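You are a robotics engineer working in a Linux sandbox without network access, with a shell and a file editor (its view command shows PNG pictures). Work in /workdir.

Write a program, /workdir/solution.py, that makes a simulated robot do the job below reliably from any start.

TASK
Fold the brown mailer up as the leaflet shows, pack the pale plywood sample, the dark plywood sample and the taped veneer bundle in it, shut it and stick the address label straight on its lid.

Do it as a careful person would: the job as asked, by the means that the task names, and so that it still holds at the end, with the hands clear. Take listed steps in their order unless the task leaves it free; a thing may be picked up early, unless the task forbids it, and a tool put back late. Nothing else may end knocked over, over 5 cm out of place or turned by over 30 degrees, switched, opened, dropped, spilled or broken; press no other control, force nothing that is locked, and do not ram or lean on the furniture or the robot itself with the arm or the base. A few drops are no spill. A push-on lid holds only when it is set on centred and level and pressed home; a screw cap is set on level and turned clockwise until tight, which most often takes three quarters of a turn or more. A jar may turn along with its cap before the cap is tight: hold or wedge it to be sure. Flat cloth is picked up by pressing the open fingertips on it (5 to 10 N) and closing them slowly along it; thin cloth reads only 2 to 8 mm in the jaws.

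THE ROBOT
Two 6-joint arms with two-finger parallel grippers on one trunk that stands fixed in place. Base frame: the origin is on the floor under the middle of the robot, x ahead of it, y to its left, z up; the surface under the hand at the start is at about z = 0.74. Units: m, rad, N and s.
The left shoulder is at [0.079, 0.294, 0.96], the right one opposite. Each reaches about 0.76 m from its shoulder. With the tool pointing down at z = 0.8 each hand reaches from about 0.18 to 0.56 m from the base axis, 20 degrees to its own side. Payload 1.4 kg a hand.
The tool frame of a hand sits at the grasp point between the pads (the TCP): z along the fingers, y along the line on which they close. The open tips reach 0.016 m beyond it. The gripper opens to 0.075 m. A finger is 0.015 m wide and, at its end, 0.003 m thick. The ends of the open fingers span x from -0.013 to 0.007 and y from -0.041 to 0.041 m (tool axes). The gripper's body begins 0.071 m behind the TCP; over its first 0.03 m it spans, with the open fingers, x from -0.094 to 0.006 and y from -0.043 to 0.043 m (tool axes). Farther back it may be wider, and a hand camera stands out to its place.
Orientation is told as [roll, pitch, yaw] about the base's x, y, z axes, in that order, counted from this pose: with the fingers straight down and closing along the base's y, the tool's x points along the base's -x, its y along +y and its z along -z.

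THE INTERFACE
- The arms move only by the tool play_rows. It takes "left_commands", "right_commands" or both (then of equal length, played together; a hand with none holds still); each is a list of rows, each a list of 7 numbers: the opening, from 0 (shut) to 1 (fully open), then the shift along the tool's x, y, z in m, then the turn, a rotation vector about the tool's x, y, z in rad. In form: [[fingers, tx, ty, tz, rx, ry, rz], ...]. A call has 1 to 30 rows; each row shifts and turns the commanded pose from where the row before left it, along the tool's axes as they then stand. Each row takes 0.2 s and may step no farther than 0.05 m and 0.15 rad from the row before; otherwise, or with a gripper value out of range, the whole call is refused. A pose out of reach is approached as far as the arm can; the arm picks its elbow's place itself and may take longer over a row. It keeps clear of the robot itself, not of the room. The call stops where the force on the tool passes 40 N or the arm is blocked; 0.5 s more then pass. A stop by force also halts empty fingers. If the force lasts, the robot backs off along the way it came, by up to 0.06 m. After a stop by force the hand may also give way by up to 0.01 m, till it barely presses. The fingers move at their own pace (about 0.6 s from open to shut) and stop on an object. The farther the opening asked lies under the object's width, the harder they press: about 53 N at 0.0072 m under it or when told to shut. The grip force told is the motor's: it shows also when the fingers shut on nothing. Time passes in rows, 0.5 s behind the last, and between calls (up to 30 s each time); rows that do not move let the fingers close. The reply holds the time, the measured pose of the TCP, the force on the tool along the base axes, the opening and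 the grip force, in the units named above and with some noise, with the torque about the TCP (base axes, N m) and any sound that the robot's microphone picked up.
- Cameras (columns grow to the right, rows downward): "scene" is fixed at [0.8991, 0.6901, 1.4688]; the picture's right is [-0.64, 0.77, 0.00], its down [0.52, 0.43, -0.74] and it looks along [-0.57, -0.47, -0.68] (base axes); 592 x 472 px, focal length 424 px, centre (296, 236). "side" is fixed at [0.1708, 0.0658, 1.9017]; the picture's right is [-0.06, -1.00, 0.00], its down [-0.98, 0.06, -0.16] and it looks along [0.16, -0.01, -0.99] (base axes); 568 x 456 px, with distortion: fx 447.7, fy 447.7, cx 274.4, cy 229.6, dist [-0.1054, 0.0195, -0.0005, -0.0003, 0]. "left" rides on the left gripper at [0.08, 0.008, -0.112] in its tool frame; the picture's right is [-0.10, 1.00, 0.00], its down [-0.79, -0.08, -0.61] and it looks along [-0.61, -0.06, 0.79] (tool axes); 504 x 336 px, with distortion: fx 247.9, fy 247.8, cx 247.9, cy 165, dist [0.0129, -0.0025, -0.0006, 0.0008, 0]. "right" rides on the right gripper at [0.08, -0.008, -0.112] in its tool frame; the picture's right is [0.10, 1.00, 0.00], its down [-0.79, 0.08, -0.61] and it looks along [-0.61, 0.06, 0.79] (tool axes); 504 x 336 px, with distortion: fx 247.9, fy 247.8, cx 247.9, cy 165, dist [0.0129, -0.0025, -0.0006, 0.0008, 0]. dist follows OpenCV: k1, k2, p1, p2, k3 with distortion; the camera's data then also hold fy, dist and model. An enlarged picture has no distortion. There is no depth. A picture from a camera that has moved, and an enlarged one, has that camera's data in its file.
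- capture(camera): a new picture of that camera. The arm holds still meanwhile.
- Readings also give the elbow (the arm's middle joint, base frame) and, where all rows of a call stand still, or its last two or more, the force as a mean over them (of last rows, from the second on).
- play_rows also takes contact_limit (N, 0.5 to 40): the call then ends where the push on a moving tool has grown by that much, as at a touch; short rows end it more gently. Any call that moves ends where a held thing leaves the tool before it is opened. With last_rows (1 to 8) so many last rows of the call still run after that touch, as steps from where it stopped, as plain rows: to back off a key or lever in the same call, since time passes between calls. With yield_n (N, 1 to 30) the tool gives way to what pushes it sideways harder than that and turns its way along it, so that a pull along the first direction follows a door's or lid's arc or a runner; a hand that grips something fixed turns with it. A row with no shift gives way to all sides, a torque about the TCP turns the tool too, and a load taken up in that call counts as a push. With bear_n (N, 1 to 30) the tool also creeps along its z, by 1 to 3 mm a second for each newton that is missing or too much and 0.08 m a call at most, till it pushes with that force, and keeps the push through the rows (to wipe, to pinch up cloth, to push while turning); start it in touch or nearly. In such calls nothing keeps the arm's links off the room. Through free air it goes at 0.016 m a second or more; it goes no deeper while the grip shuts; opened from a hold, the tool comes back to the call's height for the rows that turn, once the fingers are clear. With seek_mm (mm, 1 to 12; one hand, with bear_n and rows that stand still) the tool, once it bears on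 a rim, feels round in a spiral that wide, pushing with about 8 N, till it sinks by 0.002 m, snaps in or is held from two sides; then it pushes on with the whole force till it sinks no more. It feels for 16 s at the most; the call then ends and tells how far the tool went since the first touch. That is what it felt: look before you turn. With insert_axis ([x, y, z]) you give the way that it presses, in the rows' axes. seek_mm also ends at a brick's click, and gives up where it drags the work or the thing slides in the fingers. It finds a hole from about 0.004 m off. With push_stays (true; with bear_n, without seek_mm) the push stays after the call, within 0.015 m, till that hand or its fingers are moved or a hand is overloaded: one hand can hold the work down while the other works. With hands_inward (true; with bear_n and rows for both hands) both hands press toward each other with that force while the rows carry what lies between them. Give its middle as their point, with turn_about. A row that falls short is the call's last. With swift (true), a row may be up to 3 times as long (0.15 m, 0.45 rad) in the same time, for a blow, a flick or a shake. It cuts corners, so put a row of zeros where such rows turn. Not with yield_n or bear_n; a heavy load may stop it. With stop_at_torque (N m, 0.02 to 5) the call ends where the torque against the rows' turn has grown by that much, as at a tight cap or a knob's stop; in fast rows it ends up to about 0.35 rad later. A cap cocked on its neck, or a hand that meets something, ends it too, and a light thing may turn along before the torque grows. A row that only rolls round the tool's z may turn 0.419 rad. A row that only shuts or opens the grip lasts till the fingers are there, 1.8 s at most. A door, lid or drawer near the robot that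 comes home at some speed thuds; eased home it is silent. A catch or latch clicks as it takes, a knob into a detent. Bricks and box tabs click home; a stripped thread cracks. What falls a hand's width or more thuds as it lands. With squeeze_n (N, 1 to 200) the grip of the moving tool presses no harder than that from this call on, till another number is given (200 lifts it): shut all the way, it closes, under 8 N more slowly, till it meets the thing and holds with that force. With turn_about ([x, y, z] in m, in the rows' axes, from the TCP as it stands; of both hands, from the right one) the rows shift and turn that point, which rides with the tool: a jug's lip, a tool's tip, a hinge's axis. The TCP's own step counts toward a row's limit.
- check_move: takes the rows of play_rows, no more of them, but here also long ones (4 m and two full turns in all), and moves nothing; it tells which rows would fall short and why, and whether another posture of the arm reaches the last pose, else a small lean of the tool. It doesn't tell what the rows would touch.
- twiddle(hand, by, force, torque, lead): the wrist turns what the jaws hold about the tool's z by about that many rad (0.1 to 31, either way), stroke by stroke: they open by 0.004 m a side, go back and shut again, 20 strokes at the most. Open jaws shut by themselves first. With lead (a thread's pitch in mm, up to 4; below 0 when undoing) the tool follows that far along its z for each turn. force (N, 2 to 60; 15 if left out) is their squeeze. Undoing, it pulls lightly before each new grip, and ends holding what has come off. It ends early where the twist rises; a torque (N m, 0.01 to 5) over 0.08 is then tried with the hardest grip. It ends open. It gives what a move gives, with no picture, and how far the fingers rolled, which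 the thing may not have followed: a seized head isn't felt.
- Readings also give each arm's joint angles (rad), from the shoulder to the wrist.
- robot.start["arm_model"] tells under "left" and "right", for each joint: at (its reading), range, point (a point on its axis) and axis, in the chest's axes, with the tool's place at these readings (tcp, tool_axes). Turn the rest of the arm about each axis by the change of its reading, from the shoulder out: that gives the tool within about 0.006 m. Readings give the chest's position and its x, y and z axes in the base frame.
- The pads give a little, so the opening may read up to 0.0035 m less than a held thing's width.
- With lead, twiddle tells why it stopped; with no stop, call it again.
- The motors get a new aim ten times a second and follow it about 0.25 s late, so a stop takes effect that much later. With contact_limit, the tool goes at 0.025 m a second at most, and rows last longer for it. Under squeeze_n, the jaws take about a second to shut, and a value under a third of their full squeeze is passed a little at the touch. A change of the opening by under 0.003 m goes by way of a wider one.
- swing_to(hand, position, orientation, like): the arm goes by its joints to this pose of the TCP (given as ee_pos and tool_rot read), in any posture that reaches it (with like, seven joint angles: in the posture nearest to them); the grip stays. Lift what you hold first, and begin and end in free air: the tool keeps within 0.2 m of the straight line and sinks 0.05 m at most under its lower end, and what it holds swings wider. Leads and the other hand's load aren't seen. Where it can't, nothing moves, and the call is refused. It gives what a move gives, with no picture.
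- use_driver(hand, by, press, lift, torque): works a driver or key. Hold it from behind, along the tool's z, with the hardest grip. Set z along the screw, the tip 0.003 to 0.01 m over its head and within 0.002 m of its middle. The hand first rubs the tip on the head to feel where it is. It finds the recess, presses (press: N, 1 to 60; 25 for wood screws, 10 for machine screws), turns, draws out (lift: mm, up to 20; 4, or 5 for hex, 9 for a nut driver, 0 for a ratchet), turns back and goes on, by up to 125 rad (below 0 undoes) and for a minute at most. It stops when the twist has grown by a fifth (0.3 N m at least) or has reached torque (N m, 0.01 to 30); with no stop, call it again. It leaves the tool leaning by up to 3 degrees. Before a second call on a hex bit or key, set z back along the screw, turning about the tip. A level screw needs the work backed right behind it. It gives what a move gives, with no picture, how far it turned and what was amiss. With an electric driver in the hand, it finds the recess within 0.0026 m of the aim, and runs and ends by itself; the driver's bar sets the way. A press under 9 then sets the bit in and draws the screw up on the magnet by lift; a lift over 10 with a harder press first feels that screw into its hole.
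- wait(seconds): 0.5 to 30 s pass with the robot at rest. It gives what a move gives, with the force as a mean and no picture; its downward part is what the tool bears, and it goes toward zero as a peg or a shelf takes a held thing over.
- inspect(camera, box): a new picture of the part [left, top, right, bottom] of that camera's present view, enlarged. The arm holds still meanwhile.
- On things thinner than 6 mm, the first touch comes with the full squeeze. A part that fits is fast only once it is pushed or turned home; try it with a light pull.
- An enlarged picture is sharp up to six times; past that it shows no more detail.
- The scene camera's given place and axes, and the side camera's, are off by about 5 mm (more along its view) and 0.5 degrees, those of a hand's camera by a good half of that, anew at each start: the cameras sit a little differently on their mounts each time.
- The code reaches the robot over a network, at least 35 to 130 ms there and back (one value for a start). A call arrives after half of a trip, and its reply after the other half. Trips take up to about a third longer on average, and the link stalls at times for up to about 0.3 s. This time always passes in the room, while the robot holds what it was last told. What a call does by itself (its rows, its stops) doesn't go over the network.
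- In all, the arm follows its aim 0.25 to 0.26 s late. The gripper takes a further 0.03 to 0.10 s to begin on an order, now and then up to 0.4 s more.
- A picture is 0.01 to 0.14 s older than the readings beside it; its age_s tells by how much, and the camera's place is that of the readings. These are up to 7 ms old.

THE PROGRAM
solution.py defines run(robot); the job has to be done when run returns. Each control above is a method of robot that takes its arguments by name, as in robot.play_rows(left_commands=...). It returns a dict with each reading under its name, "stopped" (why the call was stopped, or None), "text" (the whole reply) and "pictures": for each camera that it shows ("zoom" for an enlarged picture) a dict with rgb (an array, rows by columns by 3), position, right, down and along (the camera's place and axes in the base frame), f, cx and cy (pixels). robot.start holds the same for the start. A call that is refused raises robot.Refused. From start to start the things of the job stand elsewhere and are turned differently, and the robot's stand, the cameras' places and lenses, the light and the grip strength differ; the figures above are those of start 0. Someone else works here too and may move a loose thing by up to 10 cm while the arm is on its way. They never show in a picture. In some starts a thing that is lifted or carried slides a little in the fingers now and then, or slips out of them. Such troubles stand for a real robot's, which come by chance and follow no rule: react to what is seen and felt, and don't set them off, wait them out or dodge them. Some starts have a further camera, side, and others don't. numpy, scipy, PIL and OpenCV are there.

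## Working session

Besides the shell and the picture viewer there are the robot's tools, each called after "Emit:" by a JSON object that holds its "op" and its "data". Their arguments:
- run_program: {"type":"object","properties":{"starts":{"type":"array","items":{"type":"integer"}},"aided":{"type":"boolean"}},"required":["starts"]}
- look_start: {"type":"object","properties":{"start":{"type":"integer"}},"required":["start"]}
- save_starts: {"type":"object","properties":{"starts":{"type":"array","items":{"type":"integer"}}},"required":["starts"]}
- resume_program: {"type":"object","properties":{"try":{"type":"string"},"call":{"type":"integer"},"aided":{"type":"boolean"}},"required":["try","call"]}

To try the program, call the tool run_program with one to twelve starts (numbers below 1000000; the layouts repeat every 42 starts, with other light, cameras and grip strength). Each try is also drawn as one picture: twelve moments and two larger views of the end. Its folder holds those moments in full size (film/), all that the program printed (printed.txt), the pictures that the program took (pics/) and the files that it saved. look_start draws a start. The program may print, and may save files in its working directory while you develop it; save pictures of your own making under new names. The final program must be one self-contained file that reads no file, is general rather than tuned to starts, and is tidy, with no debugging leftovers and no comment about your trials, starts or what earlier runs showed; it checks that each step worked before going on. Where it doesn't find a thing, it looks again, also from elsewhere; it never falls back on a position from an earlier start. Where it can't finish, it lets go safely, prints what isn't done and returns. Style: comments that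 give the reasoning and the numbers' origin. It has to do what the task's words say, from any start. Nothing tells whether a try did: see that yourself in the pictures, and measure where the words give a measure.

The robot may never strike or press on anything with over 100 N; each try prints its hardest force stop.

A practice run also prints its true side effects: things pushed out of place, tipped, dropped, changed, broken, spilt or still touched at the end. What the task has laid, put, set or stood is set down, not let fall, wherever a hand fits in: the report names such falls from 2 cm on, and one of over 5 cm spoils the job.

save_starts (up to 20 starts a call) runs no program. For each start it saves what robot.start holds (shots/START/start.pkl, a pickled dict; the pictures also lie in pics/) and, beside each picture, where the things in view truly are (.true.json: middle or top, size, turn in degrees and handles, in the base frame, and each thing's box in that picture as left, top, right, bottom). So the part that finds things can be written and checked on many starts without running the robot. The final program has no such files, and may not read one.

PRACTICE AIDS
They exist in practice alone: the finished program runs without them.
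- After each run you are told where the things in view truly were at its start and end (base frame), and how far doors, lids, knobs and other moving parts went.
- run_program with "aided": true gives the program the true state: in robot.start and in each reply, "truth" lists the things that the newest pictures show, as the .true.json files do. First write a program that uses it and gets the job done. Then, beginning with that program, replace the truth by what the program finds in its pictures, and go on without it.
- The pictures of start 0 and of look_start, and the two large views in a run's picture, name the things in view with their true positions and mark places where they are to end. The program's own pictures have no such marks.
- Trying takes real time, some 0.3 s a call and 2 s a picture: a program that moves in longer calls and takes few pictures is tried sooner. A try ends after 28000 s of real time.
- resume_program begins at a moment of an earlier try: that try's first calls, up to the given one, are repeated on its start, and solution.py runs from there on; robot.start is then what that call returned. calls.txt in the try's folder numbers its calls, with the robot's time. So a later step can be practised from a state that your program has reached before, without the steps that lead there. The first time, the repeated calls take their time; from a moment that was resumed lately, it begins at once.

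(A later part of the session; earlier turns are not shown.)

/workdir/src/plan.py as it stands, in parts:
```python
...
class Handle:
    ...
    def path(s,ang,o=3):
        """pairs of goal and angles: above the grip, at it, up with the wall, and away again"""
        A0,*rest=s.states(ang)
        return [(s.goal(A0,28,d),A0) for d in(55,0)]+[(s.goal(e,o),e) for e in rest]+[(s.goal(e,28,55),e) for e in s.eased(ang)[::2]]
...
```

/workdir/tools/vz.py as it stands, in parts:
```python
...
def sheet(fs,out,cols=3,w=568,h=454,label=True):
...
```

```bash
cd /workdir; cat src/ops.py | tail -n +201
```

```text
        f.push(ow,wt,iw,90,55,0,15); f.push(ow,wt,iw,45,55,0,15)
        for e in RAISE:
            if e[0]>ow: f.push(*e)
        for e in ROLL: f.push(*e[:3],e[3]+dr*(e[2]<60),*e[4:])
    else:
        for th,r,t,o,back,F in((ow,50,55,75,60,0),(ow,50,55,75,10,0),((ow+90)/2,48,55,75,0,1.5),(90,46,55,75,0,3),(90,42,40,68,0,3)):
            ang=bent(f.now,**{n+'ow':th}); x,_,z=on(ang,n+'ow',f.s*(103.3+r),0,0)*[f.s,1,1]+rot(Y,t)@[-o,0,back]; f.add(x,z,t,o,ang,-F*A([np.sin(rad(th)),-np.cos(rad(th))]))
        f.push(90,wt+5,iw+5,45,27,3)
        for e in REROLL: f.push(*e)
    ang=f.stages[-1].ang; f.add(94,20,0,14,ang); f.add(88,85,0,24,ang); f.add(97.5,80,0,0,ang)
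    return f.stages
def roll(b,n,dr=-12,squeeze=60):
    other='rl'[n=='r']; handle=by_front(91) if b.ang[other+'ow']>80 else by_ear(other+'be'); stages=roll_stages(b,n,handle,dr); plan=team(b,stages,handle); state=lambda tag:log(tag,b.clicks-clicks,[b.ang[n+k] for k in('ow','wt','iw')],b.ang['bw'],b.ang['fw'],a.opening)
    yield plan[0]
    cost,h,g,_,goals=plan; log('plan roll',n,round(cost,1),NAME[h],goals[-1].p,goals[-1].R[:,2],goals[-1].R[:,0],'hold',g.handle); clicks=b.clicks; a=b.arm[h]
    travel(b,h,goals[0],goals[0].g); hold(b,-h,g); b.go({h:goals[1]},v=15,squeeze_n=12); dF=0*Z; path=goals[2:-3]
    for i,e in enumerate(path,len(ROLL)-len(path)):
        for k in range(1+2*(i>1)):
            b.go({h:e.but(F=e.F+dF)},v=8,w=.07,tag=f'roll{i}'); free=[i<5,1,1]; need=b.need(h)*free; dF=dF*free+.6*need; dF*=min(1,6/(norm(dF)+1e-6))
            if norm(need)<1.5: break
        if i==3: state('DWELT')
    shut,up,over=goals[-3:]
    for k in range(4):
        b.go({h:shut.but(g=0)},rows=3,hold=6,squeeze_n=squeeze if k<2 else 60); b.show('shut'); state('SHUT')
        if a.opening<13: break
        b.go({h:shut.but(g=a.opening+4)},hold=1); state('EASED')
    b.zoom('scene',(0,0,40),330); b.go({h:shut.but(g=0)},hold=3,squeeze_n=10); state('LIGHT')
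    b.go({h:[shut.by(0,y,-z,g=0,F=-9*Z) for y,z in((8,2),(-8,4),(0,6))]},v=4,tag='slide'); state('SLID')
    b.go({h:shut.but(p=b.at(h,shut.pt))}); b.grip(h,24,squeeze_n=200); state('OPEN'); b.go({h:up},v=20,tag='up'); b.truth()
    if b.ang[n+'ow']>80 and b.clicks==clicks:
        b.exact(h,over); b.go({h:over.by(0,0,-13)},v=5); b.go({h:over.by(0,0,-14,F=-22*Z)},tag='press'); pause(b,3); b.zoom('scene',(0,0,40),330); state('PRESSED'); b.go({h:[over.by(0,0,-13),over.by(0,0,15)]})
    unhold(b,-h,fast=b.clicks>clicks); state('ROLLED')
def carry(b,P):
    """one hand takes the front wall from above and slides the mailer along the poses P"""
    Rw,t=fold(b.ang)['fw']; up=-Rw[:,1]; touch={'fw':60}
    goals=[G(Rw@[u,-103,1.5]+t,rot(Rw[:,2],beta)@frame(-up,cam*Rw[:,0]),26) for u in(30,-30) for beta in range(-50,51,10) for cam in(1,-1)]; best=(np.inf,)
    for h in NAME:
        p=A([g.p for g in goals]); R=A([g.R for g in goals]); c=np.abs(R[:,:,2]@X); qs,_,cs=zip(*[rate(moved(b,pose),h,p,R,26,b.ang,touch) for pose in some(P)])
        c=c+np.max([*cs,*(rate(moved(b,pose),h,p-50*R[:,:,2],R,26,b.ang,touch)[2] for pose in P[[0,-1]])],0)+np.where(np.abs(np.diff(qs,axis=0)).max((0,2))>1.5,np.inf,0)
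        if c.min()<best[0]: best=c.min(),h,goals[c.argmin()]
    yield best[0]
    c,h,g=best; log('plan carry',round(c,1),h,g.p,g.R[:,2],P[0],P[-1]); above=g.by(*-50*g.R[:,2]); travel(b,h,above,g.g); b.go({h:g},v=12); b.grip(h,0,hold=3,squeeze_n=30); b.show('held')
    b.go({h:[b.into(g.but(g=0),p) for p in P]},v=15,w=.07,tag='carry',tries=0); b.set(*P[-1]); b.grip(h,g.g,squeeze_n=200); b.go({h:above},v=20,tag='up')
def cheapest(b,h,ways,like,touch):
    """ways[k][i] is the goal of way k at moment i; gives the cost of each way"""
    cost=A(like,float)
    for goals,t in zip(zip(*ways),touch): cost=cost+rate(b,h,A([g.p+g.R@(TIP-g.pt) for g in goals]),A([g.R for g in goals]),goals[0].g,b.ang,t)[2]
    return cost
SAMPLES=('first','second','third')
GRIPS=[(G([u,0,4+5*abs(np.sin(rad(beta)))],rot(Y,beta)@frame(-Z,cam*X),72),(beta/30)**2+abs(u)/15) for beta in range(-54,55,9) for cam in(1,-1) for u in(0,-14,14,-28,28)]
def note(b,n,pose): b.things[n]=A(pose); b.blocks[n]=Block([*pose[:2],TABLE+9],pose[2],SAMPLE)
def takes(b,n):
    """for each hand the grips on sample n and their cost; the jaws may meet it askew, since it turns straight as they shut"""
    ways=[(i,b.into(g.but(R=rot(Z,skew)@g.R),b.things[n]),c+(skew/10)**2) for i,(g,c) in enumerate(GRIPS) for skew in(0,-14,14,-26,26)]; free={n:40,'table':15}
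    return {h:(ways,cheapest(b,h,[[g,g.by(0,0,50)] for _,g,_ in ways],[c for *_,c in ways],[free]*2)) for h in NAME}
def plan_transfer(b,n,places,z):
    best=(np.inf,); free={n:40,'table':15}
    for h,(ways,first) in takes(b,n).items():
        for k in np.argsort(first)[:30]:
            if first[k]>=best[0]: break
            i,take,_=ways[k]; puts=[b.into(GRIPS[i][0],(*pose[:2],pose[2]+turn)).by(0,0,z,g=56) for pose,_ in places for turn in(0,180)]
            c=first[k]+cheapest(b,h,[[g,g.by(0,0,35),g.by(0,0,95-z)] for g in puts],[c for _,c in places for _ in'ab'],[{**free,'base':15}]*3)
            if c.min()<best[0]: best=c.min(),h,take,puts[c.argmin()],places[c.argmin()//2][0]
    return best
def seek(b,n,views):
    """looks for sample n in these views and notes where it is; gives how far that is from where it was, or None"""
    others=[p for k,p in b.things.items() if k not in(n,'label',*b.packed)]
    found=[p for p,_ in find_samples(views,footprint(b,4)) if all(norm((p-e)[:2])>40 for e in others)]
    for p in sorted(found,key=lambda p:norm((p-b.things[n])[:2])):
        p,share=fit_sample(views,p); d=p-b.things[n]; log('seek',n,p,round(share,2))
        if share>.35: p[2]-=180*round(d[2]/180); note(b,n,p); return norm([*d[:2],.6*((d[2]+90)%180-90)])
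def search(b,n):
    """looks for a sample that isn't where it was: round that place, then all over the table"""
    park(b)
    for spots in([b.things[n][:2]],[(x,y) for y in(430,200,-200,-430) for x in(330,540)]):
        if seek(b,n,[snap(b,c) for c in b.fixed]+list(gazes(b,spots,380))) is not None: return
    raise Short('a sample is nowhere to be seen')
def rake(b,n):
    """a sample that lies too far to be gripped is drawn in by its end with the shut fingers"""
    pose=b.things[n]; ways=[]; like=[]
    for h in NAME:
        toward=unit([60-pose[0],-300*h-pose[1],0]); M=rot(Z,pose[2]); end=max((M@[u,v,0] for u in(-36,36) for v in(-24,24)),key=lambda e:-e@toward); at=b.M.T@([*pose[:2],TABLE+8]+end-b.c); d=b.M.T@toward
        az=deg(np.arctan2(-d[1],-d[0])); tries=[G(at-24*d,aim(t,az+a,r),0) for t in(10,20,30,38,46) for a in(0,-30,30) for r in(0,180,90,-90)]
        for g in tries: ways.append((cheapest(b,h,[[g.by(0,0,45),g,g.by(*85*d)]],[0],[{n:30,'table':15},{n:30,'table':15},{n:999,'table':15}])[0]+3*(1+g.R[2,2]),h,g,d))
    cost,h,g,d=min(ways,key=lambda e:e[0]); log('plan rake',cost)
    if cost==np.inf: raise Short('a sample lies out of reach')
    travel(b,h,g.by(0,0,45),0); b.go({h:[g,g.by(*85*d)]},v=10,tag='rake'); b.go({h:g.by(*78*d+50*Z)})
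def transfer(b,n,places,z=0):
    """takes sample n across its width and sets it down at the best of these places (pose and cost), z above the table"""
    for attempt in range(10):
        plan=plan_transfer(b,n,places,z)
        if len(plan)==1:
            if min(c.min() for _,c in takes(b,n).values())<np.inf: raise Short('no hand can carry a sample to its place')
            rake(b,n); search(b,n); continue
        cost,h,take,put,pose=plan; a=b.arm[h]; before=b.things[n]; log('transfer',n,round(cost,1),NAME[h],before,take.R[:,2],put.p); park(b,-h); travel(b,h,take.by(0,0,50),72)
        shift=seek(b,n,[snap(b,NAME[h])])
        if shift is None: search(b,n)
        if shift is None or shift>6: continue
        take=take.by(*b.M.T@[*(b.things[n]-before)[:2],0]); b.go({h:take},v=15,tag='at'); b.grip(h,40,hold=3,squeeze_n=30); b.show('held')
        try:
            if not 43<a.opening<52: raise Short('the sample is not between the jaws')
            b.go({h:take.by(0,0,85,g=40)},v=25,tries=0); del b.blocks[n]; travel(b,h,put.by(0,0,95-z),load=58); b.go({h:put.by(0,0,25,g=40)},v=25,tries=0)
            if a.opening<43: raise Short('the sample slipped out')
        except Short as e:
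            log('RETRY',e); note(b,n,[*(b.c+b.M@b.at(h))[:2],before[2]]); g=b.goal(h); b.go({h:[g.but(g=72),g.by(0,0,max(0,90-g.p[2]),g=72)]},squeeze_n=200); search(b,n); continue
        b.go({h:put.but(g=40,F=-2*Z)},v=6,tag='down'); b.grip(h,58,squeeze_n=200); b.go({h:put.by(0,0,95-z,g=58)},v=25,tag='up')
        note(b,n,pose); return h
    raise Short('a sample could not be picked up')
def outline_of(ang): return np.vstack([EDGE_AT[EDGE_PANEL==i][::3]@R.T+t for i,(R,t) in enumerate(list(fold(ang).values()))])
def routes(b):
    """ways to slide the mailer to poses that leave it room, the likelier ones first (Dijkstra on a lattice of poses); the first way is to stay"""
    step=A([20,20,6]); now=A([*b.c[:2],b.yaw]); lo=np.minimum(np.ceil(([320,-180,-140]-now)/step),0); hi=np.maximum(np.floor(([500,290,-40]-now)/step),0); yield now[None]
    P=now+step*np.stack(np.meshgrid(*map(np.arange,lo,hi+1),indexing='ij'),-1); E=outline_of(b.ang); cells=GRID+(TABLE+10)*Z
    def gap_to(names):
        gaps=np.min([b.blocks[n].away(cells) for n in names]+[999+0*cells[...,0]],0); gaps=gaps-CELL*cv2.distanceTransform((gaps==0).astype(np.uint8),cv2.DIST_L2,5)
        return np.stack([lookup(gaps,P[:,:,k,None,:]*[1,1,0]+E@rot(Z,P[0,0,k,2]).T).min(-1) for k in range(P.shape[2])],-1)
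    gap=gap_to(set(b.blocks)-set(SAMPLES)); loose=sum(gap_to([n])<30 for n in SAMPLES if n in b.blocks); toll=1+loose+(np.maximum(30-gap,0)/6)**2
    index=np.arange(gap.size).reshape(gap.shape); graph=[]
    for d in A(list(np.ndindex(3,3,3)))[14:]-1:
        i,j=(index[tuple(slice(max(0,e),n+min(0,e)) for e,n in zip(s*d,gap.shape))].ravel() for s in(1,-1)); graph.append((norm(d)*(toll.flat[i]+toll.flat[j])/2,i,j))
    w,i,j=map(np.concatenate,zip(*graph)); start=index[tuple((-lo).astype(int))]; far,back=dijkstra(coo_matrix((w,(i,j)),shape=(gap.size,)*2),False,start,True)
    P=P.reshape(-1,3); gap=(gap+0*loose).ravel(); home=((P[:,0]-430)/30)**2+(P[:,1]/150)**2+((np.abs(P[:,2]+90)-16)/11)**2
    cost=home+far/15+.4*np.ravel(loose)+(np.maximum(70-gap,0)/25)**2+np.where(gap<14,np.inf,0); cost[np.abs((P-now)/step).max(1)<1.5]=np.inf
    for _ in range(70):
        way=[cost.argmin()]
        if cost[way[0]]>40: return
        cost[np.abs((P-P[way[0]])/step/[1,2,1]).max(1)<1.4]=np.inf
        while way[-1]!=start: way.append(back[way[-1]])
        W=P[way[::-1]]; W[1:-1]=(W[:-2]+W[1:-1]+W[2:])/3; yield W
def slide(b,way):
    """moves the mailer along this way, as far as one grip can take it"""
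    for end in sorted({max(2,round(len(way)*u)) for u in(1,.8,.6,.45,.3,.15)},reverse=True):
        step=(carry if b.ang['fw']>55 else haul)(b,way[:end])
        if next(step)<12: return next(step,None)
    raise Short('no hand can slide the mailer')
def gaze(b,h,p,far,slant=25):
    """points the hand's camera at the place p (base frame) from this far, as steeply as the arm can; p comes to lie clear of the fingers in the picture"""
    Rm,pm=mount(h); R=b.M.T@POSES; ray=R@Rm@unit([0,-.1,1]); tips=b.M.T@(p-b.c)-far*ray+R@(TIP-pm); steep=deg(np.arccos(-ray[:,2])); k=np.flatnonzero(steep<50)
    q,B,c=rate(b,h,tips[k],R[k],75,b.ang); ok=c<np.inf
    if not ok.any(): raise Short('no view')
    c[ok]+=crowd(apart(B[ok],b.balls(-h)))+cramp(room(b,B[ok],b.ang)/2); c+=(steep[k]/slant)**2+(norm(q-b.arm[h].q,axis=1)/2.5)**2; i=k[c.argmin()]; travel(b,h,G(tips[i],R[i],75),75)
def gazes(b,spots,far):
    """pictures of these places on the table, each by the hand on that side"""
    for x,y in spots:
        h=LEFT if y>0 else RIGHT
        try: gaze(b,h,A([x,y,TABLE]),far)
        except Short: continue
        yield snap(b,NAME[h])
def snap(b,cam):
    """a picture with the camera's place corrected and the arms masked"""
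    b.last={**b.last,**b.r.capture(camera=cam)}; b.truth(); v=View(b.last['pictures'][cam])
    for h,a in b.arm.items():
        a.read(b.last)
        if cam==NAME[h]: v.q=read_joints(v,h); v.play=a.play; v.R,v.p=true_camera(h,v.q,a.play,a.cal)
    if cam in b.fixed: v.R,v.p=v.moved(b.fixed[cam])
    mask_arms(v,{h:(a.qm+a.cal[:6],a.opening,a.cal[25:28]) for h,a in b.arm.items()}); return v
```

```bash
cd /workdir; cat src/end.py src/x15.py
```

```text
def clasp(n,way,ang,o=0,back=0,F=(0,0,0)):
    """the jaws across panel n: their tips at its point, pointing along d in its plane"""
    at,d,cam=way; R,t=fold(ang)[n]; z=R@d; u=cam*R[:,2]; return G(R@[*at,1.5]+t-back*z,np.c_[np.cross(u,z),u,z],o,F)
def wing_pushes(b,n,goal=160):
    """the finger takes the wing low down, where it has little leverage on the lid's crease"""
    s=1 if n[0]=='r' else -1; r=b.ang[n]; out=[]
    for x,y in((137,180),):
        H=Hinge(b.ang,n,s*x,y); clear=lambda e:Stage(H.at(e[n],H.r+30,28)+25*Z,e)
        out.append(Push(b,n,lambda th:(s*x,y),r,goal,[clear(b.ang),Contact(n,s*x,y,b.ang,16)],lambda e:[clear(e)],along=lambda th:{'l':b.ang['l']+7*np.cos(rad(th))*min(1,(th-r)/20)}))
    return out
def tuck_ways():
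    return [(((s*x,y),[-s*np.sin(rad(lean)),-np.cos(rad(lean)),0],cam),(lean/90)**2) for lean,x,y in((0,0,260),(10,20,260),(20,25,261),(30,30,262),(40,36,263),(50,42,264),(60,48,266)) for s in(1,-1) for cam in(1,-1)]
def twist_stages(b,n,ways,path):
    ways,like=zip(*ways); angs=[b.ang]
    for k in path:
        a,e=angs[-1],bent(angs[-1],**k); m=int(max(abs(e[j]-a[j]) for j in k)/25)+1
        angs+=[{j:a[j]+(e[j]-a[j])*i/m for j in a} for i in range(1,m+1)]
    stage=lambda ang,*k:Posed([clasp(n,w,ang,*k) for w in ways],ang,{n:90},A(like)/6)
    return [stage(b.ang,28,62),stage(b.ang,28)]+[stage(a,3) for a in angs[1:]]+[stage(angs[-1],18),stage(angs[-1],18,62)]
def plan_twist(b,n,ways,path,near=None):
    stages=twist_stages(b,n,ways,path)
    if near: return team(b,stages,near)
    best=(np.inf,)
    for h in NAME:
        options=choices(b,h,stages); cost,goals=chain(options) if options else(np.inf,0)
        if cost<best[0]: best=cost,h,None,stages,goals
    return best
def twist(b,n,ways,paths,near=None,press=0,dwell=14):
    """grips panel n and turns it about its creases; the first of the paths that the arm can follow is taken"""
    for path in paths:
        plan=plan_twist(b,n,ways,path,near)
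        if len(plan)>1: break
    yield plan[0]
    cost,h,g,stages,goals=plan; log('plan twist',n,round(cost,1),NAME[h],path,goals[1].p,goals[1].R[:,2],goals[1].R[:,0],g and g.p); travel(b,h,goals[0],28)
    if g: hold(b,-h,g)
    b.go({h:goals[1]},v=12,tag='at'); b.grip(h,0,hold=3,squeeze_n=45); b.show('held')
    for i in range(2,len(goals)-2):
        before,now,after=(s.ang for s in stages[i-1:i+2]); b.go({h:goals[i].but(g=0,F=-press*fold(now)['l'][0][:,1])},v=10,w=.08,tag='twist')
        if any(before[k]<now[k]>after[k] for k in now): pause(b,dwell); b.show('top'); b.zoom('scene',(0,0,120),420)
    b.go({h:goals[-3].but(g=0)}); b.go({h:goals[-2]},hold=2,squeeze_n=200,tag='open'); b.go({h:goals[-1]},v=15,tag='off')
    if g: unhold(b,-h)
def near_middle(P): return norm(P[:,:2],axis=1)/50
def close_stages(b,x=0,rB=83):
    """the open jaws straddle the lid's front edge, one tip on the lid and one on the tuck flap"""
    ways=[(x,lean,cam,more) for x in(0,35,-35) for lean in(0,15,-15,30,-30,40,-40) for cam in(1,-1) for more in(0,8)]; like=A([(lean/30)**2+abs(x)/50+more/16 for x,lean,_,more in ways]); stages=[]
    touch={'l':70,'tf':70}
    def add(th,phi,r,t,back=0,wider=0,press=0):
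        ang=bent(b.ang,l=th,tf=phi,fw=90); T=fold(ang); goals=[]; nl=T['l'][0][:,2]; nt=T['tf'][0][:,2]
        for x,lean,cam,more in ways:
            R=rot(X,t+more)@rot(Y,lean)@frame(-Z,cam*X); u=R[:,1]*np.sign(R[1,1]); clear=abs(np.sin(rad(lean)))*5
            if press: p=on(ang,'l',x,124.3+r,-clear); o=wider; F=press*nl
            else:
                B=on(ang,'tf',x,244.2+r,-clear); o=(on(ang,'l',0,200,-clear)-B)@nl/(u@nl); p=B+o*u; rA=(p-on(ang,'l',x,124.3))@T['l'][0][:,1]
                F=nt*.68*moment('tf',phi,b.ang['tf'])/r if wider else A([0,.5,-3.5]); o=min(75,o+wider); p=B+o*u
            goals.append(G(p-back*R[:,2],R,o,F*(not back),TIP+(R.T@u)*o/2))
        stages.append(Posed(goals,ang,touch,like/10))
    th,phi=b.ang['l'],b.ang['tf']; lean=lambda l:max(0,l-27,th-8); add(th,phi,45,lean(0),40,20); add(th,phi,45,lean(0),8,20)
    for l,f,r,wider in((3,65,45,16),(6,85,45,12),(10,102,44,6),(16,112,43,0),(30,114,42,0),(42,114,41,0),(52,114,40,0),(60,114,40,0),(67,114,38,0)):
        if f>phi: l=max(l,th+l/3); add(l,f,r,lean(l),0,wider)
    for l,r,t in((68,rB,36),(70,rB,25),(73,rB-3,15),(80,rB-5,15),(88,rB-5,15)): add(l,90,r,t,0,75,4)
    add(90,90,rB-5,5,45,75,1)
    return stages
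def solo_plan(b,stages):
    best=(np.inf,)
    for h in NAME:
        options=choices(b,h,stages); cost,goals=chain(options) if options else(np.inf,0)
        if cost<best[0]: best=cost,h,None,stages,goals
    return best
def close(b):
    plan=solo_plan(b,close_stages(b)); yield plan[0]
    cost,h,_,stages,goals=plan; log('plan close',round(cost,1),NAME[h],goals[4].p,goals[4].R[:,2],[round(g.g) for g in goals]); travel(b,h,goals[0],goals[0].g); b.go({h:goals[1]},v=12,tag='at'); dF=0*Z
    for i,e in enumerate(goals[2:-1]):
        for k in range(3):
            b.go({h:e.but(F=e.F+dF)},v=7,w=.07,tag=f'close{i}'); need=b.need(h); dF=dF+.6*need; dF*=min(1,5/norm(dF))
            if norm(need)<1: break
        if i in(2,4,6,7,8,9): b.zoom('scene',(0,0,80),320); b.last={**b.last,**b.r.capture(camera=NAME[-h])}
    b.go({h:e.but(p=b.at(h,e.pt),F=-12*Z)},tag='press'); pause(b,15); b.show('pressed'); b.go({h:e.but(p=b.at(h,e.pt),F=0*Z)}); b.go({h:goals[-1]},v=10,tag='off')
def close_to_feeder(blocks):
    """the obstacles for a hand that takes the label: not the label, and the feeder without its margin"""
    f=copy.copy(blocks['feeder']); f.half=A([60,59,38],np.float32); return {n:f if n=='feeder' else k for n,k in blocks.items() if n!='label'}
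def plan_label(b,x,y,z):
    """the right hand takes the label by its free end, nearly level; the left one will pin its far end to the lid"""
    ways=[]; like=[]; touch={'l':20}; b=copy.copy(b); b.blocks=close_to_feeder(b.blocks)
    for tilt in(45,55,65,75,85):
        for az in(0,-20,20):
            for roll in(90,-90):
                g=G([0,-32,0],rot(Z,az)@aim(tilt,90,roll),28); take=b.into(g,b.things['label']).by(0,0,LABEL_Z-TABLE); put=b.into(g,b.world(x,y,0)).by(0,0,z+3,g=0); back=-take.R[:,2]*[1,1,0]
                ways.append([take.by(*35*back),take,take.by(*30*back+50*Z,g=0),put.by(0,18,70),put.by(0,-45,40),put]); like.append(((tilt-65)/15)**2+(az/25)**2)
    c=cheapest(b,RIGHT,ways,like,[{'feeder':20}]*3+[touch]*3); p=np.tile([x,y+22,z+1.5],(len(LEAN),1)); _,B,pins=rate(b,LEFT,p,LEAN,40,b.ang,touch); pins+=3*np.abs(LEAN[:,1,1])+4*(1+LEAN[:,2,2]); best=np.inf,
    for k in np.argsort(c)[:8]:
        if c[k]>=best[0]: break
        put=ways[k][-1]; total=c[k]+pins+crowd(apart(B,rate(b,RIGHT,put.p[None],put.R[None],0,b.ang,touch)[1][0]))
        if total.min()<best[0]: best=total.min(),ways[k],G(p[0],LEAN[total.argmin()],40)
    return best
def smooth(b,x,y,z):
    """the parted finger tips press the label on, from its middle toward its ends"""
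    Rs=[R for R in LEAN if R[2,2]<-.8 and abs(R[0,1])>.9]; rows=(0,-18,-38,18,38); stage=lambda d,up:Posed([G([x,y+d,z+up],R,44) for R in Rs],b.ang,{'l':20},A([6*(1+R[2,2])+20*abs(R[2,1]) for R in Rs]))
    cost,h,*rest=*solo_plan(b,[stage(0,40),stage(-38,1),stage(38,1)]),None
    if not h: raise Short('no hand can press the label on')
    g=rest[2][0].by(0,0,-40); log('plan smooth',cost,NAME[h],g.R[:,2]); park(b,-h); travel(b,h,g.by(0,0,40),44)
    for d in rows: b.go({h:[g.by(0,d,10),g.by(0,d,1),g.by(0,d,0,F=-10*Z)]},v=10,hold=1,tag='dab'); b.go({h:[g.by(0,d,1),g.by(0,d,10)]})
    b.go({h:g.by(0,0,45)})
def stick(b,x,y,z):
    h=RIGHT; plan=plan_label(b,x,y,z); b.blocks=close_to_feeder(b.blocks)
    if len(plan)==1: raise Short('no hand can bring the label to the lid')
    cost,(pre,take,up,_,away,put),pin=plan; log('plan label',round(cost,1),take.R[:,2],pin.R[:,2])
    def see(tag):
        b.zoom('scene',b.at(h),260); t=b.th['address label']; log('LAB',tag,b.at(h),b.M.T@(A(t['centre'])*1000-b.c),round(t['yaw']-b.yaw),t['tilt'],t['size'])
    travel(b,h,pre,28); b.go({h:take},v=10,tag='at'); b.grip(h,0,hold=4,squeeze_n=20); b.show('held'); see('held')
    b.go({h:take.by(*(up.p-take.p)*.3,g=0)},v=5,tag='peel'); b.go({h:up},v=8,tag='up'); see('up'); snap(b,'right')
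    arc=[put.by(0,77-L*np.cos(rad(a)),L*np.sin(rad(a))) for a,L in((50,92),(42,78),(30,79),(20,79),(10,79),(0,79))]
    travel(b,h,arc[0],load=40); see('over'); snap(b,'right'); snap(b,'left')
    b.go({h:arc[1:]},v=6,tag='arc'); see('arc')
    hold(b,-h,pin,10); see('hold'); b.grip(h,10,hold=3); b.go({h:[put.by(0,-24,1,g=10),put.by(0,-40,4,g=10)]},v=3,tag='off'); see('out'); unhold(b,-h); park(b,-h); b.go({h:away.but(g=40)},tag='off')
    smooth(b,x,y,z); park(b); b.zoom('right',(x,y,z),250); see('end')
LK=open('looks.pkl','wb')
def survey(b):
    """finds the blank, learns the arms' errors from it, and maps the table"""
    b.set(400,0,-90); b.joints({h:AWAY for h in NAME},75); views=[snap(b,c) for c in b.fixed]; pose,score,n=find_flat(views); b.box(); log('POSE',pose-[*b.c[:2],b.yaw],round(score,2),n); pose=A([*b.c[:2],b.yaw])
    for c,v in zip(b.fixed,views): b.fixed[c]=sight(v,pose,np.diag(1/v.spread**2),16)[0]; v.R,v.p=v.moved(b.fixed[c])
    b.blocks['far']=Block([840,0,880],0,[300,900,140]); key=str(START%42)
    for h,a in b.arm.items():
        own=[]
        if key in CALS: a.cal=A(CALS[key][h])
        for q in LOOKS if key not in CALS else LOOKS[[0,2]]:
            b.joints({h:q}); own.append(snap(b,NAME[h]))
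            if key not in CALS: learn(a,own[-1],pose)
        for v in own: v.R,v.p=true_camera(h,v.q,v.play,a.cal)
        b.joints({h:AWAY}); views+=own+list(gazes(b,[(400,-430*h),(520,-330*h)],430)); b.joints({h:AWAY})
    if key not in CALS: pickle.dump({h:b.arm[h].cal for h in NAME},open('cal.pkl','wb'))
    del b.blocks['far']; found=find_samples(views,footprint(b,5)); label,score=find_label(views); log('FOUND',found,label,score)
    if len(found)<3 or score<1: raise Short('the samples and the label were not all found')
    for n,(p,_) in zip(SAMPLES,found): note(b,n,p)
    note_label(b,label); known=footprint(b,12)|np.any([k.away(GRID*[1,1,0]+k.c*Z)<(45 if n=='feeder' else 20) for n,k in b.blocks.items()],0); b.blocks['clutter']=Clutter(views,known); park(b)
def note_label(b,pose):
    c=A([*pose[:2],LABEL_Z]); b.things['label']=A(pose); b.blocks['label']=Block(c,pose[2],[45,57,10]); b.blocks['feeder']=Block([*(c+38*rot(Z,pose[2])@Y)[:2],777],pose[2],[72,71,44])
def retreat(b):
    """after a step has gone wrong, each hand near the mailer stops pressing, lets go and draws back along its fingers"""
    for h in NAME:
        if norm(b.at(h)[:2])>300 or b.at(h)[2]>260: continue
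        a=b.arm[h]; g=b.goal(h).but(p=b.at(h),F=0*Z,g=min(75,a.opening+14*(a.opening>1)))
        for e,k in((g,dict(squeeze_n=200)),(g.but(p=g.p-70*g.R[:,2]),dict(v=20))):
            try: b.go({h:e},**k)
            except Short: pass
    b.held={}; park(b)
def look(b):
    guess=dict(pose=(*b.c[:2],b.yaw)); cams=[c for c in('side','scene','left','right') if c in b.cams or c=='scene']; seen=set(); pics=[]
    for c in cams:
        if c in b.fixed: b.zoom(c,(0,40,60),640); pic=b.last['pictures']['zoom']
        else: b.last={**b.last,**b.r.capture(camera=c)}; b.truth(); pic=b.last['pictures'][c]
        seen|={t['name'] for t in b.last.get('truth',[])}; pics.append({**pic,'cam':c,'rgb':cv2.imencode('.png',pic['rgb'])[1]})
    b.box(); log('ANG',b.last['t'],A([*b.c[:2],b.yaw]).round(),{k:round(v) for k,v in b.ang.items() if abs(v)>2})
    pickle.dump(dict(t=b.last['t'],pics=pics,guess=guess,th=b.th,ang=b.ang,seen=seen,fixed=b.fixed,blocks={n:(k.c,k.R,k.half) for n,k in b.blocks.items() if n!='clutter'},packed=b.packed,arm={h:dict(a.state(),qm=a.qm) for h,a in b.arm.items()}),LK); LK.flush()
def swept(b,way,grow):
    """the cells that the mailer passes over on this way, and those within grow of where it ends"""
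    return np.any([footprint(moved(b,p),22) for p in way]+[footprint(moved(b,way[-1]),grow)],0)
def lying_in(b,cells): return [n for n in SAMPLES if n not in b.packed and cells[b.blocks[n].away(GRID+(TABLE+9)*Z)==0].any()]
def spare_places(b,n,used):
    """free places on the table for sample n, on its own side and off the cells in used"""
    gap=np.minimum(cv2.distanceTransform((~used).astype(np.uint8),cv2.DIST_L2,5),cv2.distanceTransform(b.blocks['clutter'].table&~footprint(b,15),cv2.DIST_L2,5)-2)*CELL
    side=np.sign(b.things[n][1]-b.c[1]); cells=GRID[::4,::4].reshape(-1,3)+(TABLE+9)*Z; free=np.min([lookup(gap,cells)]+[k.away(cells)-22 for m,k in b.blocks.items() if m!=n],0)
    cost=np.where((free>52)&(cells[:,1]*side>0),norm((cells[:,:2]-[380,side*450])/[100,110],axis=1)**2+(np.maximum(75-free,0)/20)**2,np.inf)
    return [((*cells[i,:2],yaw),cost[i]) for i in np.argsort(cost)[:8] if cost[i]<8 for yaw in(0,60,120)]
def plan_step(b,op,parts):
    """the cheapest of these parts of a step: its cost, its name and the work, ready to be done"""
    works={n:op(b,n) for n in parts}; cost,n=min((next(w),n) for n,w in works.items()); return cost,n,works[n]
def restage(b,op,parts,good,cost):
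    """slides the mailer to where the arms can do a step better, after setting aside the samples in the way; False if there's no such place"""
    best=min(cost-2,30),None
    for way in routes(b):
        used=swept(b,way,75); aside=lying_in(b,used)*(op is not pack) or lying_in(b,swept(b,way,22)); c=moved(b,way[-1]); c.blocks={n:k for n,k in b.blocks.items() if n not in aside}
        if(len(way)==1 and not aside)or not all(spare_places(b,n,used) for n in aside): continue
        there=plan_step(c,op,parts)[0]; log('  there',way[-1],aside,round(there,1))
        if there<best[0]: best=there,way,used,aside
        if there<good: break
    if best[1] is None: return False
    _,way,used,aside=best
    for n in sorted(aside,key=lambda n:-abs(b.things[n][1])): transfer(b,n,spare_places(b,n,used))
    if len(way)>1: park(b); slide(b,way)
    park(b); look(b); return True
def perform(b,op,parts,good):
    for moves in range(5):
        cost,n,work=plan_step(b,op,parts); log('cost',n,round(cost,1))
        if cost<good or moves==4 or op is label or not restage(b,op,parts,good,cost): break
    if cost==np.inf: raise Short('the arms find no way')
    next(work,None)
def posed(b,**k): c=copy.copy(b); c.ang=bent(b.ang,**k); return c
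def front_wall(b,n): return push(b,(front_pushes(b,g) for g in(144,140,136)),near_hinge,most=9,dwell=10)
def back_ear(b,n): return push(b,[flat_ear_pushes(posed(b,fw=100),n)],by_front(100),18,3,dwell=8,lift=34)
def front_ear(b,n): return push(b,[ear_pushes(posed(b,fw=87),n,136)],by_front(87),20,3,dwell=8)
def wing(b,n): return push(b,[wing_pushes(b,n)],by_front(92),16,4,dwell=12)
def tuck(b,n): return twist(b,'tf',tuck_ways(),[[{'tf':g,'l':-8},{'l':0,'tf':.6*g-3}] for g in(95,88,80)],press=3)
def pack(b,n):
    side=np.sign((b.M.T@([*b.things[n][:2],0]-b.c))[0]); x,z=((30*side,3),(-sum(b.packed.values()),3),(0,21))[len(b.packed)]
    places=[(b.world(x,4,90),0)]; yield plan_transfer(b,n,places,z)[0] if min(c.min() for _,c in takes(b,n).values())<np.inf else 11
    transfer(b,n,places,z); b.packed[n]=x; del b.blocks[n]
def shut(b,n):
    """the shut mailer can't be slid any more, so it has to stand well for the label too"""
    c=posed(b,l=90,tf=90); work=close(b); cost=plan_label(c,20,0,66.5)[0]; yield cost if cost==np.inf else max(next(work),cost/2)
    next(work,None)
def label(b,n):
    yield 0
    gaze(b,RIGHT,A([*b.things['label'][:2],LABEL_Z]),230); v=[snap(b,'right')]; p,score=find_label(v); p,share=fit_label(v,p); log('LABEL',p,score,share); note_label(b,p); stick(b,20,0,66.5); b.stuck=True
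def under(**least): return lambda b:[n for n in least if b.ang[n]<least[n]]
STEPS=[('crease the front wall',under(fw=14),lambda b,n:raise_by_ear(b,n,10),6),
       ('raise the front wall',under(fw=66),front_wall,12),
       ('fold the back ears',under(rbe=68,lbe=68),back_ear,4.5),
       ('raise the back wall',lambda b:['rbe','lbe']*(b.ang['bw']<36),lambda b,n:erect(b,n),13),
       ('fold the front ears',under(rfe=66,lfe=66),front_ear,6),
       ('raise the sides',under(row=15,low=15),lambda b,n:raise_flap(b,n[0]),5),
       ('roll the sides in',under(row=84,low=84),lambda b,n:roll(b,n[0]),6.5),
       ('fold the wings',lambda b:under(rlw=91,llw=91)(b)*(b.ang['l']<50),wing,8),
       ('pack the samples',lambda b:[n for n in SAMPLES if n not in b.packed],pack,12),
       ('fold the tuck flap',under(tf=38),tuck,9),
       ('shut the lid',under(l=84),shut,7),
       ('stick the label',lambda b:[] if hasattr(b,'stuck') else['label'],label,99)]
def run(robot):
    b=Rig(robot); tries={}
    try: survey(b); look(b)
    except Short as e: return log('FAIL',e)
    while True:
        name,parts,op,good=next(((name,todo(b),op,good) for name,todo,op,good in STEPS if todo(b)),[None]*4); key=name,len(parts or'')
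        if name is None or tries.get(key)==3: break
        tries[key]=tries.get(key,0)+1; log('STEP',name,b.last['t'])
        try: perform(b,op,parts,good); park(b)
        except Short as e: log('RETRY',e); retreat(b)
        look(b)
    log('FAIL' if name else'END',name,list(tries.values())); pause(b,5); look(b)
```

```bash
cd /workdir; cat tools/brief.sh tools/vz.py; grep -n "plan close" -A45 runs/062_start37/log.txt | cut -c1-170 | head -70; ls runs/062_start37/pics | grep png | tail -60 | head -50 | tr '\n' ' '
```

```text
#!/bin/bash
# brief.sh RUN [from-step-regex]: one line per step
for d in /workdir/runs/$1_start*; do echo "== $(basename $d)"; grep -E "^(STEP|ANG|RETRY|FAIL|END|cost|plan (haul|carry|rake)|transfer|   !!)" $d/log.txt | python3 -c "
import sys,re
old={}; o=''
for l in sys.stdin:
    l=l.rstrip()
    if l.startswith('STEP'): print(o); o=' '.join(l.split()[1:-1]).replace(' the ',' ')+' '+l.split()[-1].split('.')[0]+':'
    elif l.startswith('ANG'):
        a=eval(l[l.index('{'):]); p=l[l.index('[')+1:l.index(']')].replace('.','').split(); d={k:a.get(k,0) for k in {*a,*old} if abs(a.get(k,0)-old.get(k,0))>4}; old.update(d); o+=' ['+','.join(p)+'] '+' '.join(f'{k}{v}' for k,v in sorted(d.items()))
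    elif l.startswith('cost'): o+=' '+'='.join(l.split()[1:])
    elif l.startswith('plan'): o+=' '+l.split()[1]
    elif l.startswith('transfer'): o+=' T'+l.split()[1]
    elif l.startswith('   !!'): o+=' !'+('slip' if 'left the tool' in l else 'FORCE' if 'force on' in l else 'reach' if 'out of reach' in l else 'click' if 'click' in l else 'thud' if 'thud' in l else l[5:60])
    else: o+=' '+l[:70]
print(o)"; done
import cv2,numpy as np,json,glob,sys
def load(f):
    c=json.load(open(f.replace('.png','.json'))); c={k:(np.array(v) if isinstance(v,list) else v) for k,v in c.items()}
    c['bgr']=cv2.imread(f); c['rgb']=c['bgr'][...,::-1]; return c
def proj(c,P):
    d=np.array(P,float)-c['position']; z=d@c['along']; x=d@c['right']/z; y=d@c['down']/z
    if 'dist' in c:
        k=c['dist']; r2=x*x+y*y; f=1+k[0]*r2+k[1]*r2*r2
        x,y=x*f+2*k[2]*x*y+k[3]*(r2+2*x*x),y*f+k[2]*(r2+2*y*y)+2*k[3]*x*y
    return np.stack([c['cx']+c['f']*x,c['cy']+c.get('fy',c['f'])*y],-1)
def sheet(fs,out,cols=3,w=568,h=454,label=True):
    ims=[]
    for f in fs:
        i=cv2.imread(f) if isinstance(f,str) else f
        s=min(w/i.shape[1],h/i.shape[0]); i=cv2.resize(i,None,fx=s,fy=s,interpolation=cv2.INTER_CUBIC if s>1 else cv2.INTER_AREA)
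        o=np.zeros((h,w,3),np.uint8); o[:i.shape[0],:i.shape[1]]=i[:h,:w]
        if label and isinstance(f,str): cv2.putText(o,f.split('/')[-1][:-4],(4,16),0,0.55,(0,255,255),2)
        ims.append(o)
    while len(ims)%cols: ims.append(np.zeros((h,w,3),np.uint8))
    cv2.imwrite(out,np.vstack([np.hstack(ims[i:i+cols]) for i in range(0,len(ims),cols)]))
if __name__=='__main__':
    # vz.py run pattern [from to] [cols] [w]
    d=sorted(glob.glob(f'/workdir/runs/{sys.argv[1]}*'))[0]
    fs=sorted(glob.glob(f'{d}/pics/*{sys.argv[2]}*.png'))
    fs=[f for f in fs if not f.split('/')[-1].startswith('000')]
    a=sys.argv[3] if len(sys.argv)>3 else ':'
    fs=eval(f'fs[{a}]') if ':' in a else [fs[int(i)] for i in a.split(',')]
    cols=int(sys.argv[4]) if len(sys.argv)>4 else 3; w=int(sys.argv[5]) if len(sys.argv)>5 else 500
    print(len(fs)); fs and sheet(fs,'/workdir/view/s.png',cols,w,int(w*0.8))
416:plan close 2.7 left [  0.   71.5 175.6] [ 0.5  0.  -0.9] [58, 58, 59, 60, 54, 46, 47, 46, 45, 45, 43, 75, 75, 75, 75, 75, 75]
417-at 1131.5 L[-5 109 220] d[-1 2 -4] F[2 2 1] o58 box[0 0 1]0/0 
418-close0 1133.2 L[-3 96 204] d[-3 -1 -4] F[4 4 2] o59 l=8 tf=64
419-close1 1134.3 L[-3 84 188] d[-3 -1 -4] F[2 2 4] o60 l=12 tf=85
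420-close2 1136.1 L[-4 76 173] d[-4 5 -2] F[1 2 5] o54 tf=108
421-close3 1137.4 L[-2 58 164] d[-2 3 1] F[1 3 4] o46 tf=114
422-close4 1139.2 L[0 42 152] d[0 6 4] F[-2 0 3] o45 box[0 -1 1]0/0 bw=86 l=20 tf=120
423-close5 1141.0 L[1 18 141] d[1 -1 1] F[1 1 1] o44 box[0 -1 2]0/0 bw=89 l=32
424-close6 1142.7 L[2 4 129] d[2 -2 -2] F[1 1 3] o46 box[0 0 1]0/0 l=44
425-close7 1144.5 L[1 -5 118] d[1 -3 -4] F[-1 -1 3] o48 l=53 tf=117
426-close8 1145.6 L[2 -13 108] d[2 -2 -5] F[-1 -1 5] o43 l=63 tf=120
427-close8 1146.4 L[1 -12 108] d[1 -1 -5] F[0 0 3] o43 
428-close8 1147.1 L[1 -12 108] d[1 -1 -5] F[0 -1 2] o43 
429-close9 1148.4 L[2 -8 106] d[0 -4 -1] F[-2 -1 3] o75 box[-1 1 1]0/0 tf=71
430-close10 1149.7 L[3 -1 115] d[3 3 12] F[-1 -2 5] o75 box[1 2 1]0/0 l=54
431-close10 1150.4 L[3 -1 115] d[3 3 11] F[-1 0 5] o75 
432-close10 1151.2 L[3 -1 115] d[3 3 11] F[-1 -1 6] o75 
433-close11 1152.3 L[5 11 122] d[4 14 22] F[-5 -2 11] o75 box[2 1 2]1/0 bw=84
434-close11 1153.1 L[7 9 122] d[7 13 23] F[-5 -3 12] o75 
435-close11 1153.8 L[7 8 122] d[7 12 22] F[-4 -1 15] o75 tf=69
436-close12 1154.8 L[6 15 117] d[8 18 27] F[-6 -1 16] o75 box[4 2 9]1/7 l=62 tilt=7
437-close12 1155.5 L[8 15 117] d[7 20 27] F[-4 -1 16] o75 box[4 3 10]1/8 
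438-close12 1156.3 L[7 15 116] d[7 21 26] F[-5 -2 15] o75 
439-close13 1157.3 L[8 19 113] d[8 27 34] F[-6 -1 17] o75 box[5 4 15]2/13 l=70 tilt=13
440-close13 1158.0 L[8 18 113] d[8 27 33] F[-4 0 16] o75 
441-close13 1158.8 L[9 18 113] d[9 26 33] F[-3 0 16] o75 box[5 4 15]2/12 
442-press 1159.8 L[8 29 118] d[-3 13 5] F[-2 -1 10] o75 box[5 5 19]2/17 tilt=17
443-pressed 1175.3 L[8 29 118] d[-3 13 5] F[-2 -1 10] o75 R[204 -216 288] d[0 -3 0] F[0 0 -1] o75 box[5 5 20]2/17 
444-off 1178.2 L[-10 3 128] d[13 15 13] F[2 2 2] o75 box[-13 -30 1]1/0 l=36 tf=78 tilt=0
445-ANG 1182.0 [386.   5. -74.] {'fw': 91, 'bw': 84, 'l': 36, 'tf': 62, 'rfe': 90, 'rbe': 90, 'row': 90, 'rwt': 81, 'riw': 98, 'rlw': 95, 'lfe': 90, 'lbe': 90, 'low': 90,
446-STEP shut the lid 1182.0
447-cost l inf
448-  there [426.   5. -74.] [] 3.9
449-RETRY no hand can slide the mailer
450-ANG 1182.0 [386.   5. -74.] {'fw': 91, 'bw': 84, 'l': 36, 'tf': 62, 'rfe': 90, 'rbe': 90, 'row': 90, 'rwt': 81, 'riw': 98, 'rlw': 95, 'lfe': 90, 'lbe': 90, 'low': 90,
451-STEP shut the lid 1182.0
452-cost l inf
453-  there [426.   5. -74.] [] 3.9
454-RETRY no hand can slide the mailer
455-ANG 1182.0 [386.   5. -74.] {'fw': 91, 'bw': 84, 'l': 36, 'tf': 62, 'rfe': 90, 'rbe': 90, 'row': 90, 'rwt': 81, 'riw': 98, 'rlw': 95, 'lfe': 90, 'lbe': 90, 'low': 90,
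456-FAIL shut the lid [2, 1, 1, 1, 1, 1, 1, 1, 1, 1, 1, 2, 2, 1, 1, 1, 1, 3]
457-ANG 1189.1 [386.   5. -74.] {'fw': 91, 'bw': 84, 'l': 36, 'tf': 62, 'rfe': 90, 'rbe': 90, 'row': 90, 'rwt': 81, 'riw': 98, 'rlw': 95, 'lfe': 90, 'lbe': 90, 'low': 90,
588_zoom.png 589_zoom.png 590_left.png 591_right.png 617_zoom.png 618_zoom.png 619_left.png 620_right.png 622_left.png 633_zoom.png 634_zoom.png 635_left.png 636_right.png 656_zoom.png 657_zoom.png 658_left.png 659_right.png 661_right.png 671_zoom.png 672_zoom.png 673_left.png 674_right.png 676_left.png 687_zoom.png 688_zoom.png 689_left.png 691_right.png 700_zoom.png 707_zoom.png 708_zoom.png 709_left.png 710_right.png 716_zoom.png 717_right.png 720_zoom.png 721_right.png 724_zoom.png 725_right.png 727_zoom.png 728_right.png 732_zoom.png 733_right.png 736_zoom.png 737_right.png 755_zoom.png 756_zoom.png 757_left.png 758_right.png 759_zoom.png 760_zoom.png 
```

```bash
cd /workdir; export OMP_NUM_THREADS=1; python3 - <<'E'
import sys; sys.path.insert(0,'tools')
from vz import *
d='runs/062_start37/pics/'
sheet([d+f for f in ('724_zoom.png','727_zoom.png','732_zoom.png','736_zoom.png','728_right.png','733_right.png')],'view/s.png',3,560,448)
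E
```

```text
(no output)
```

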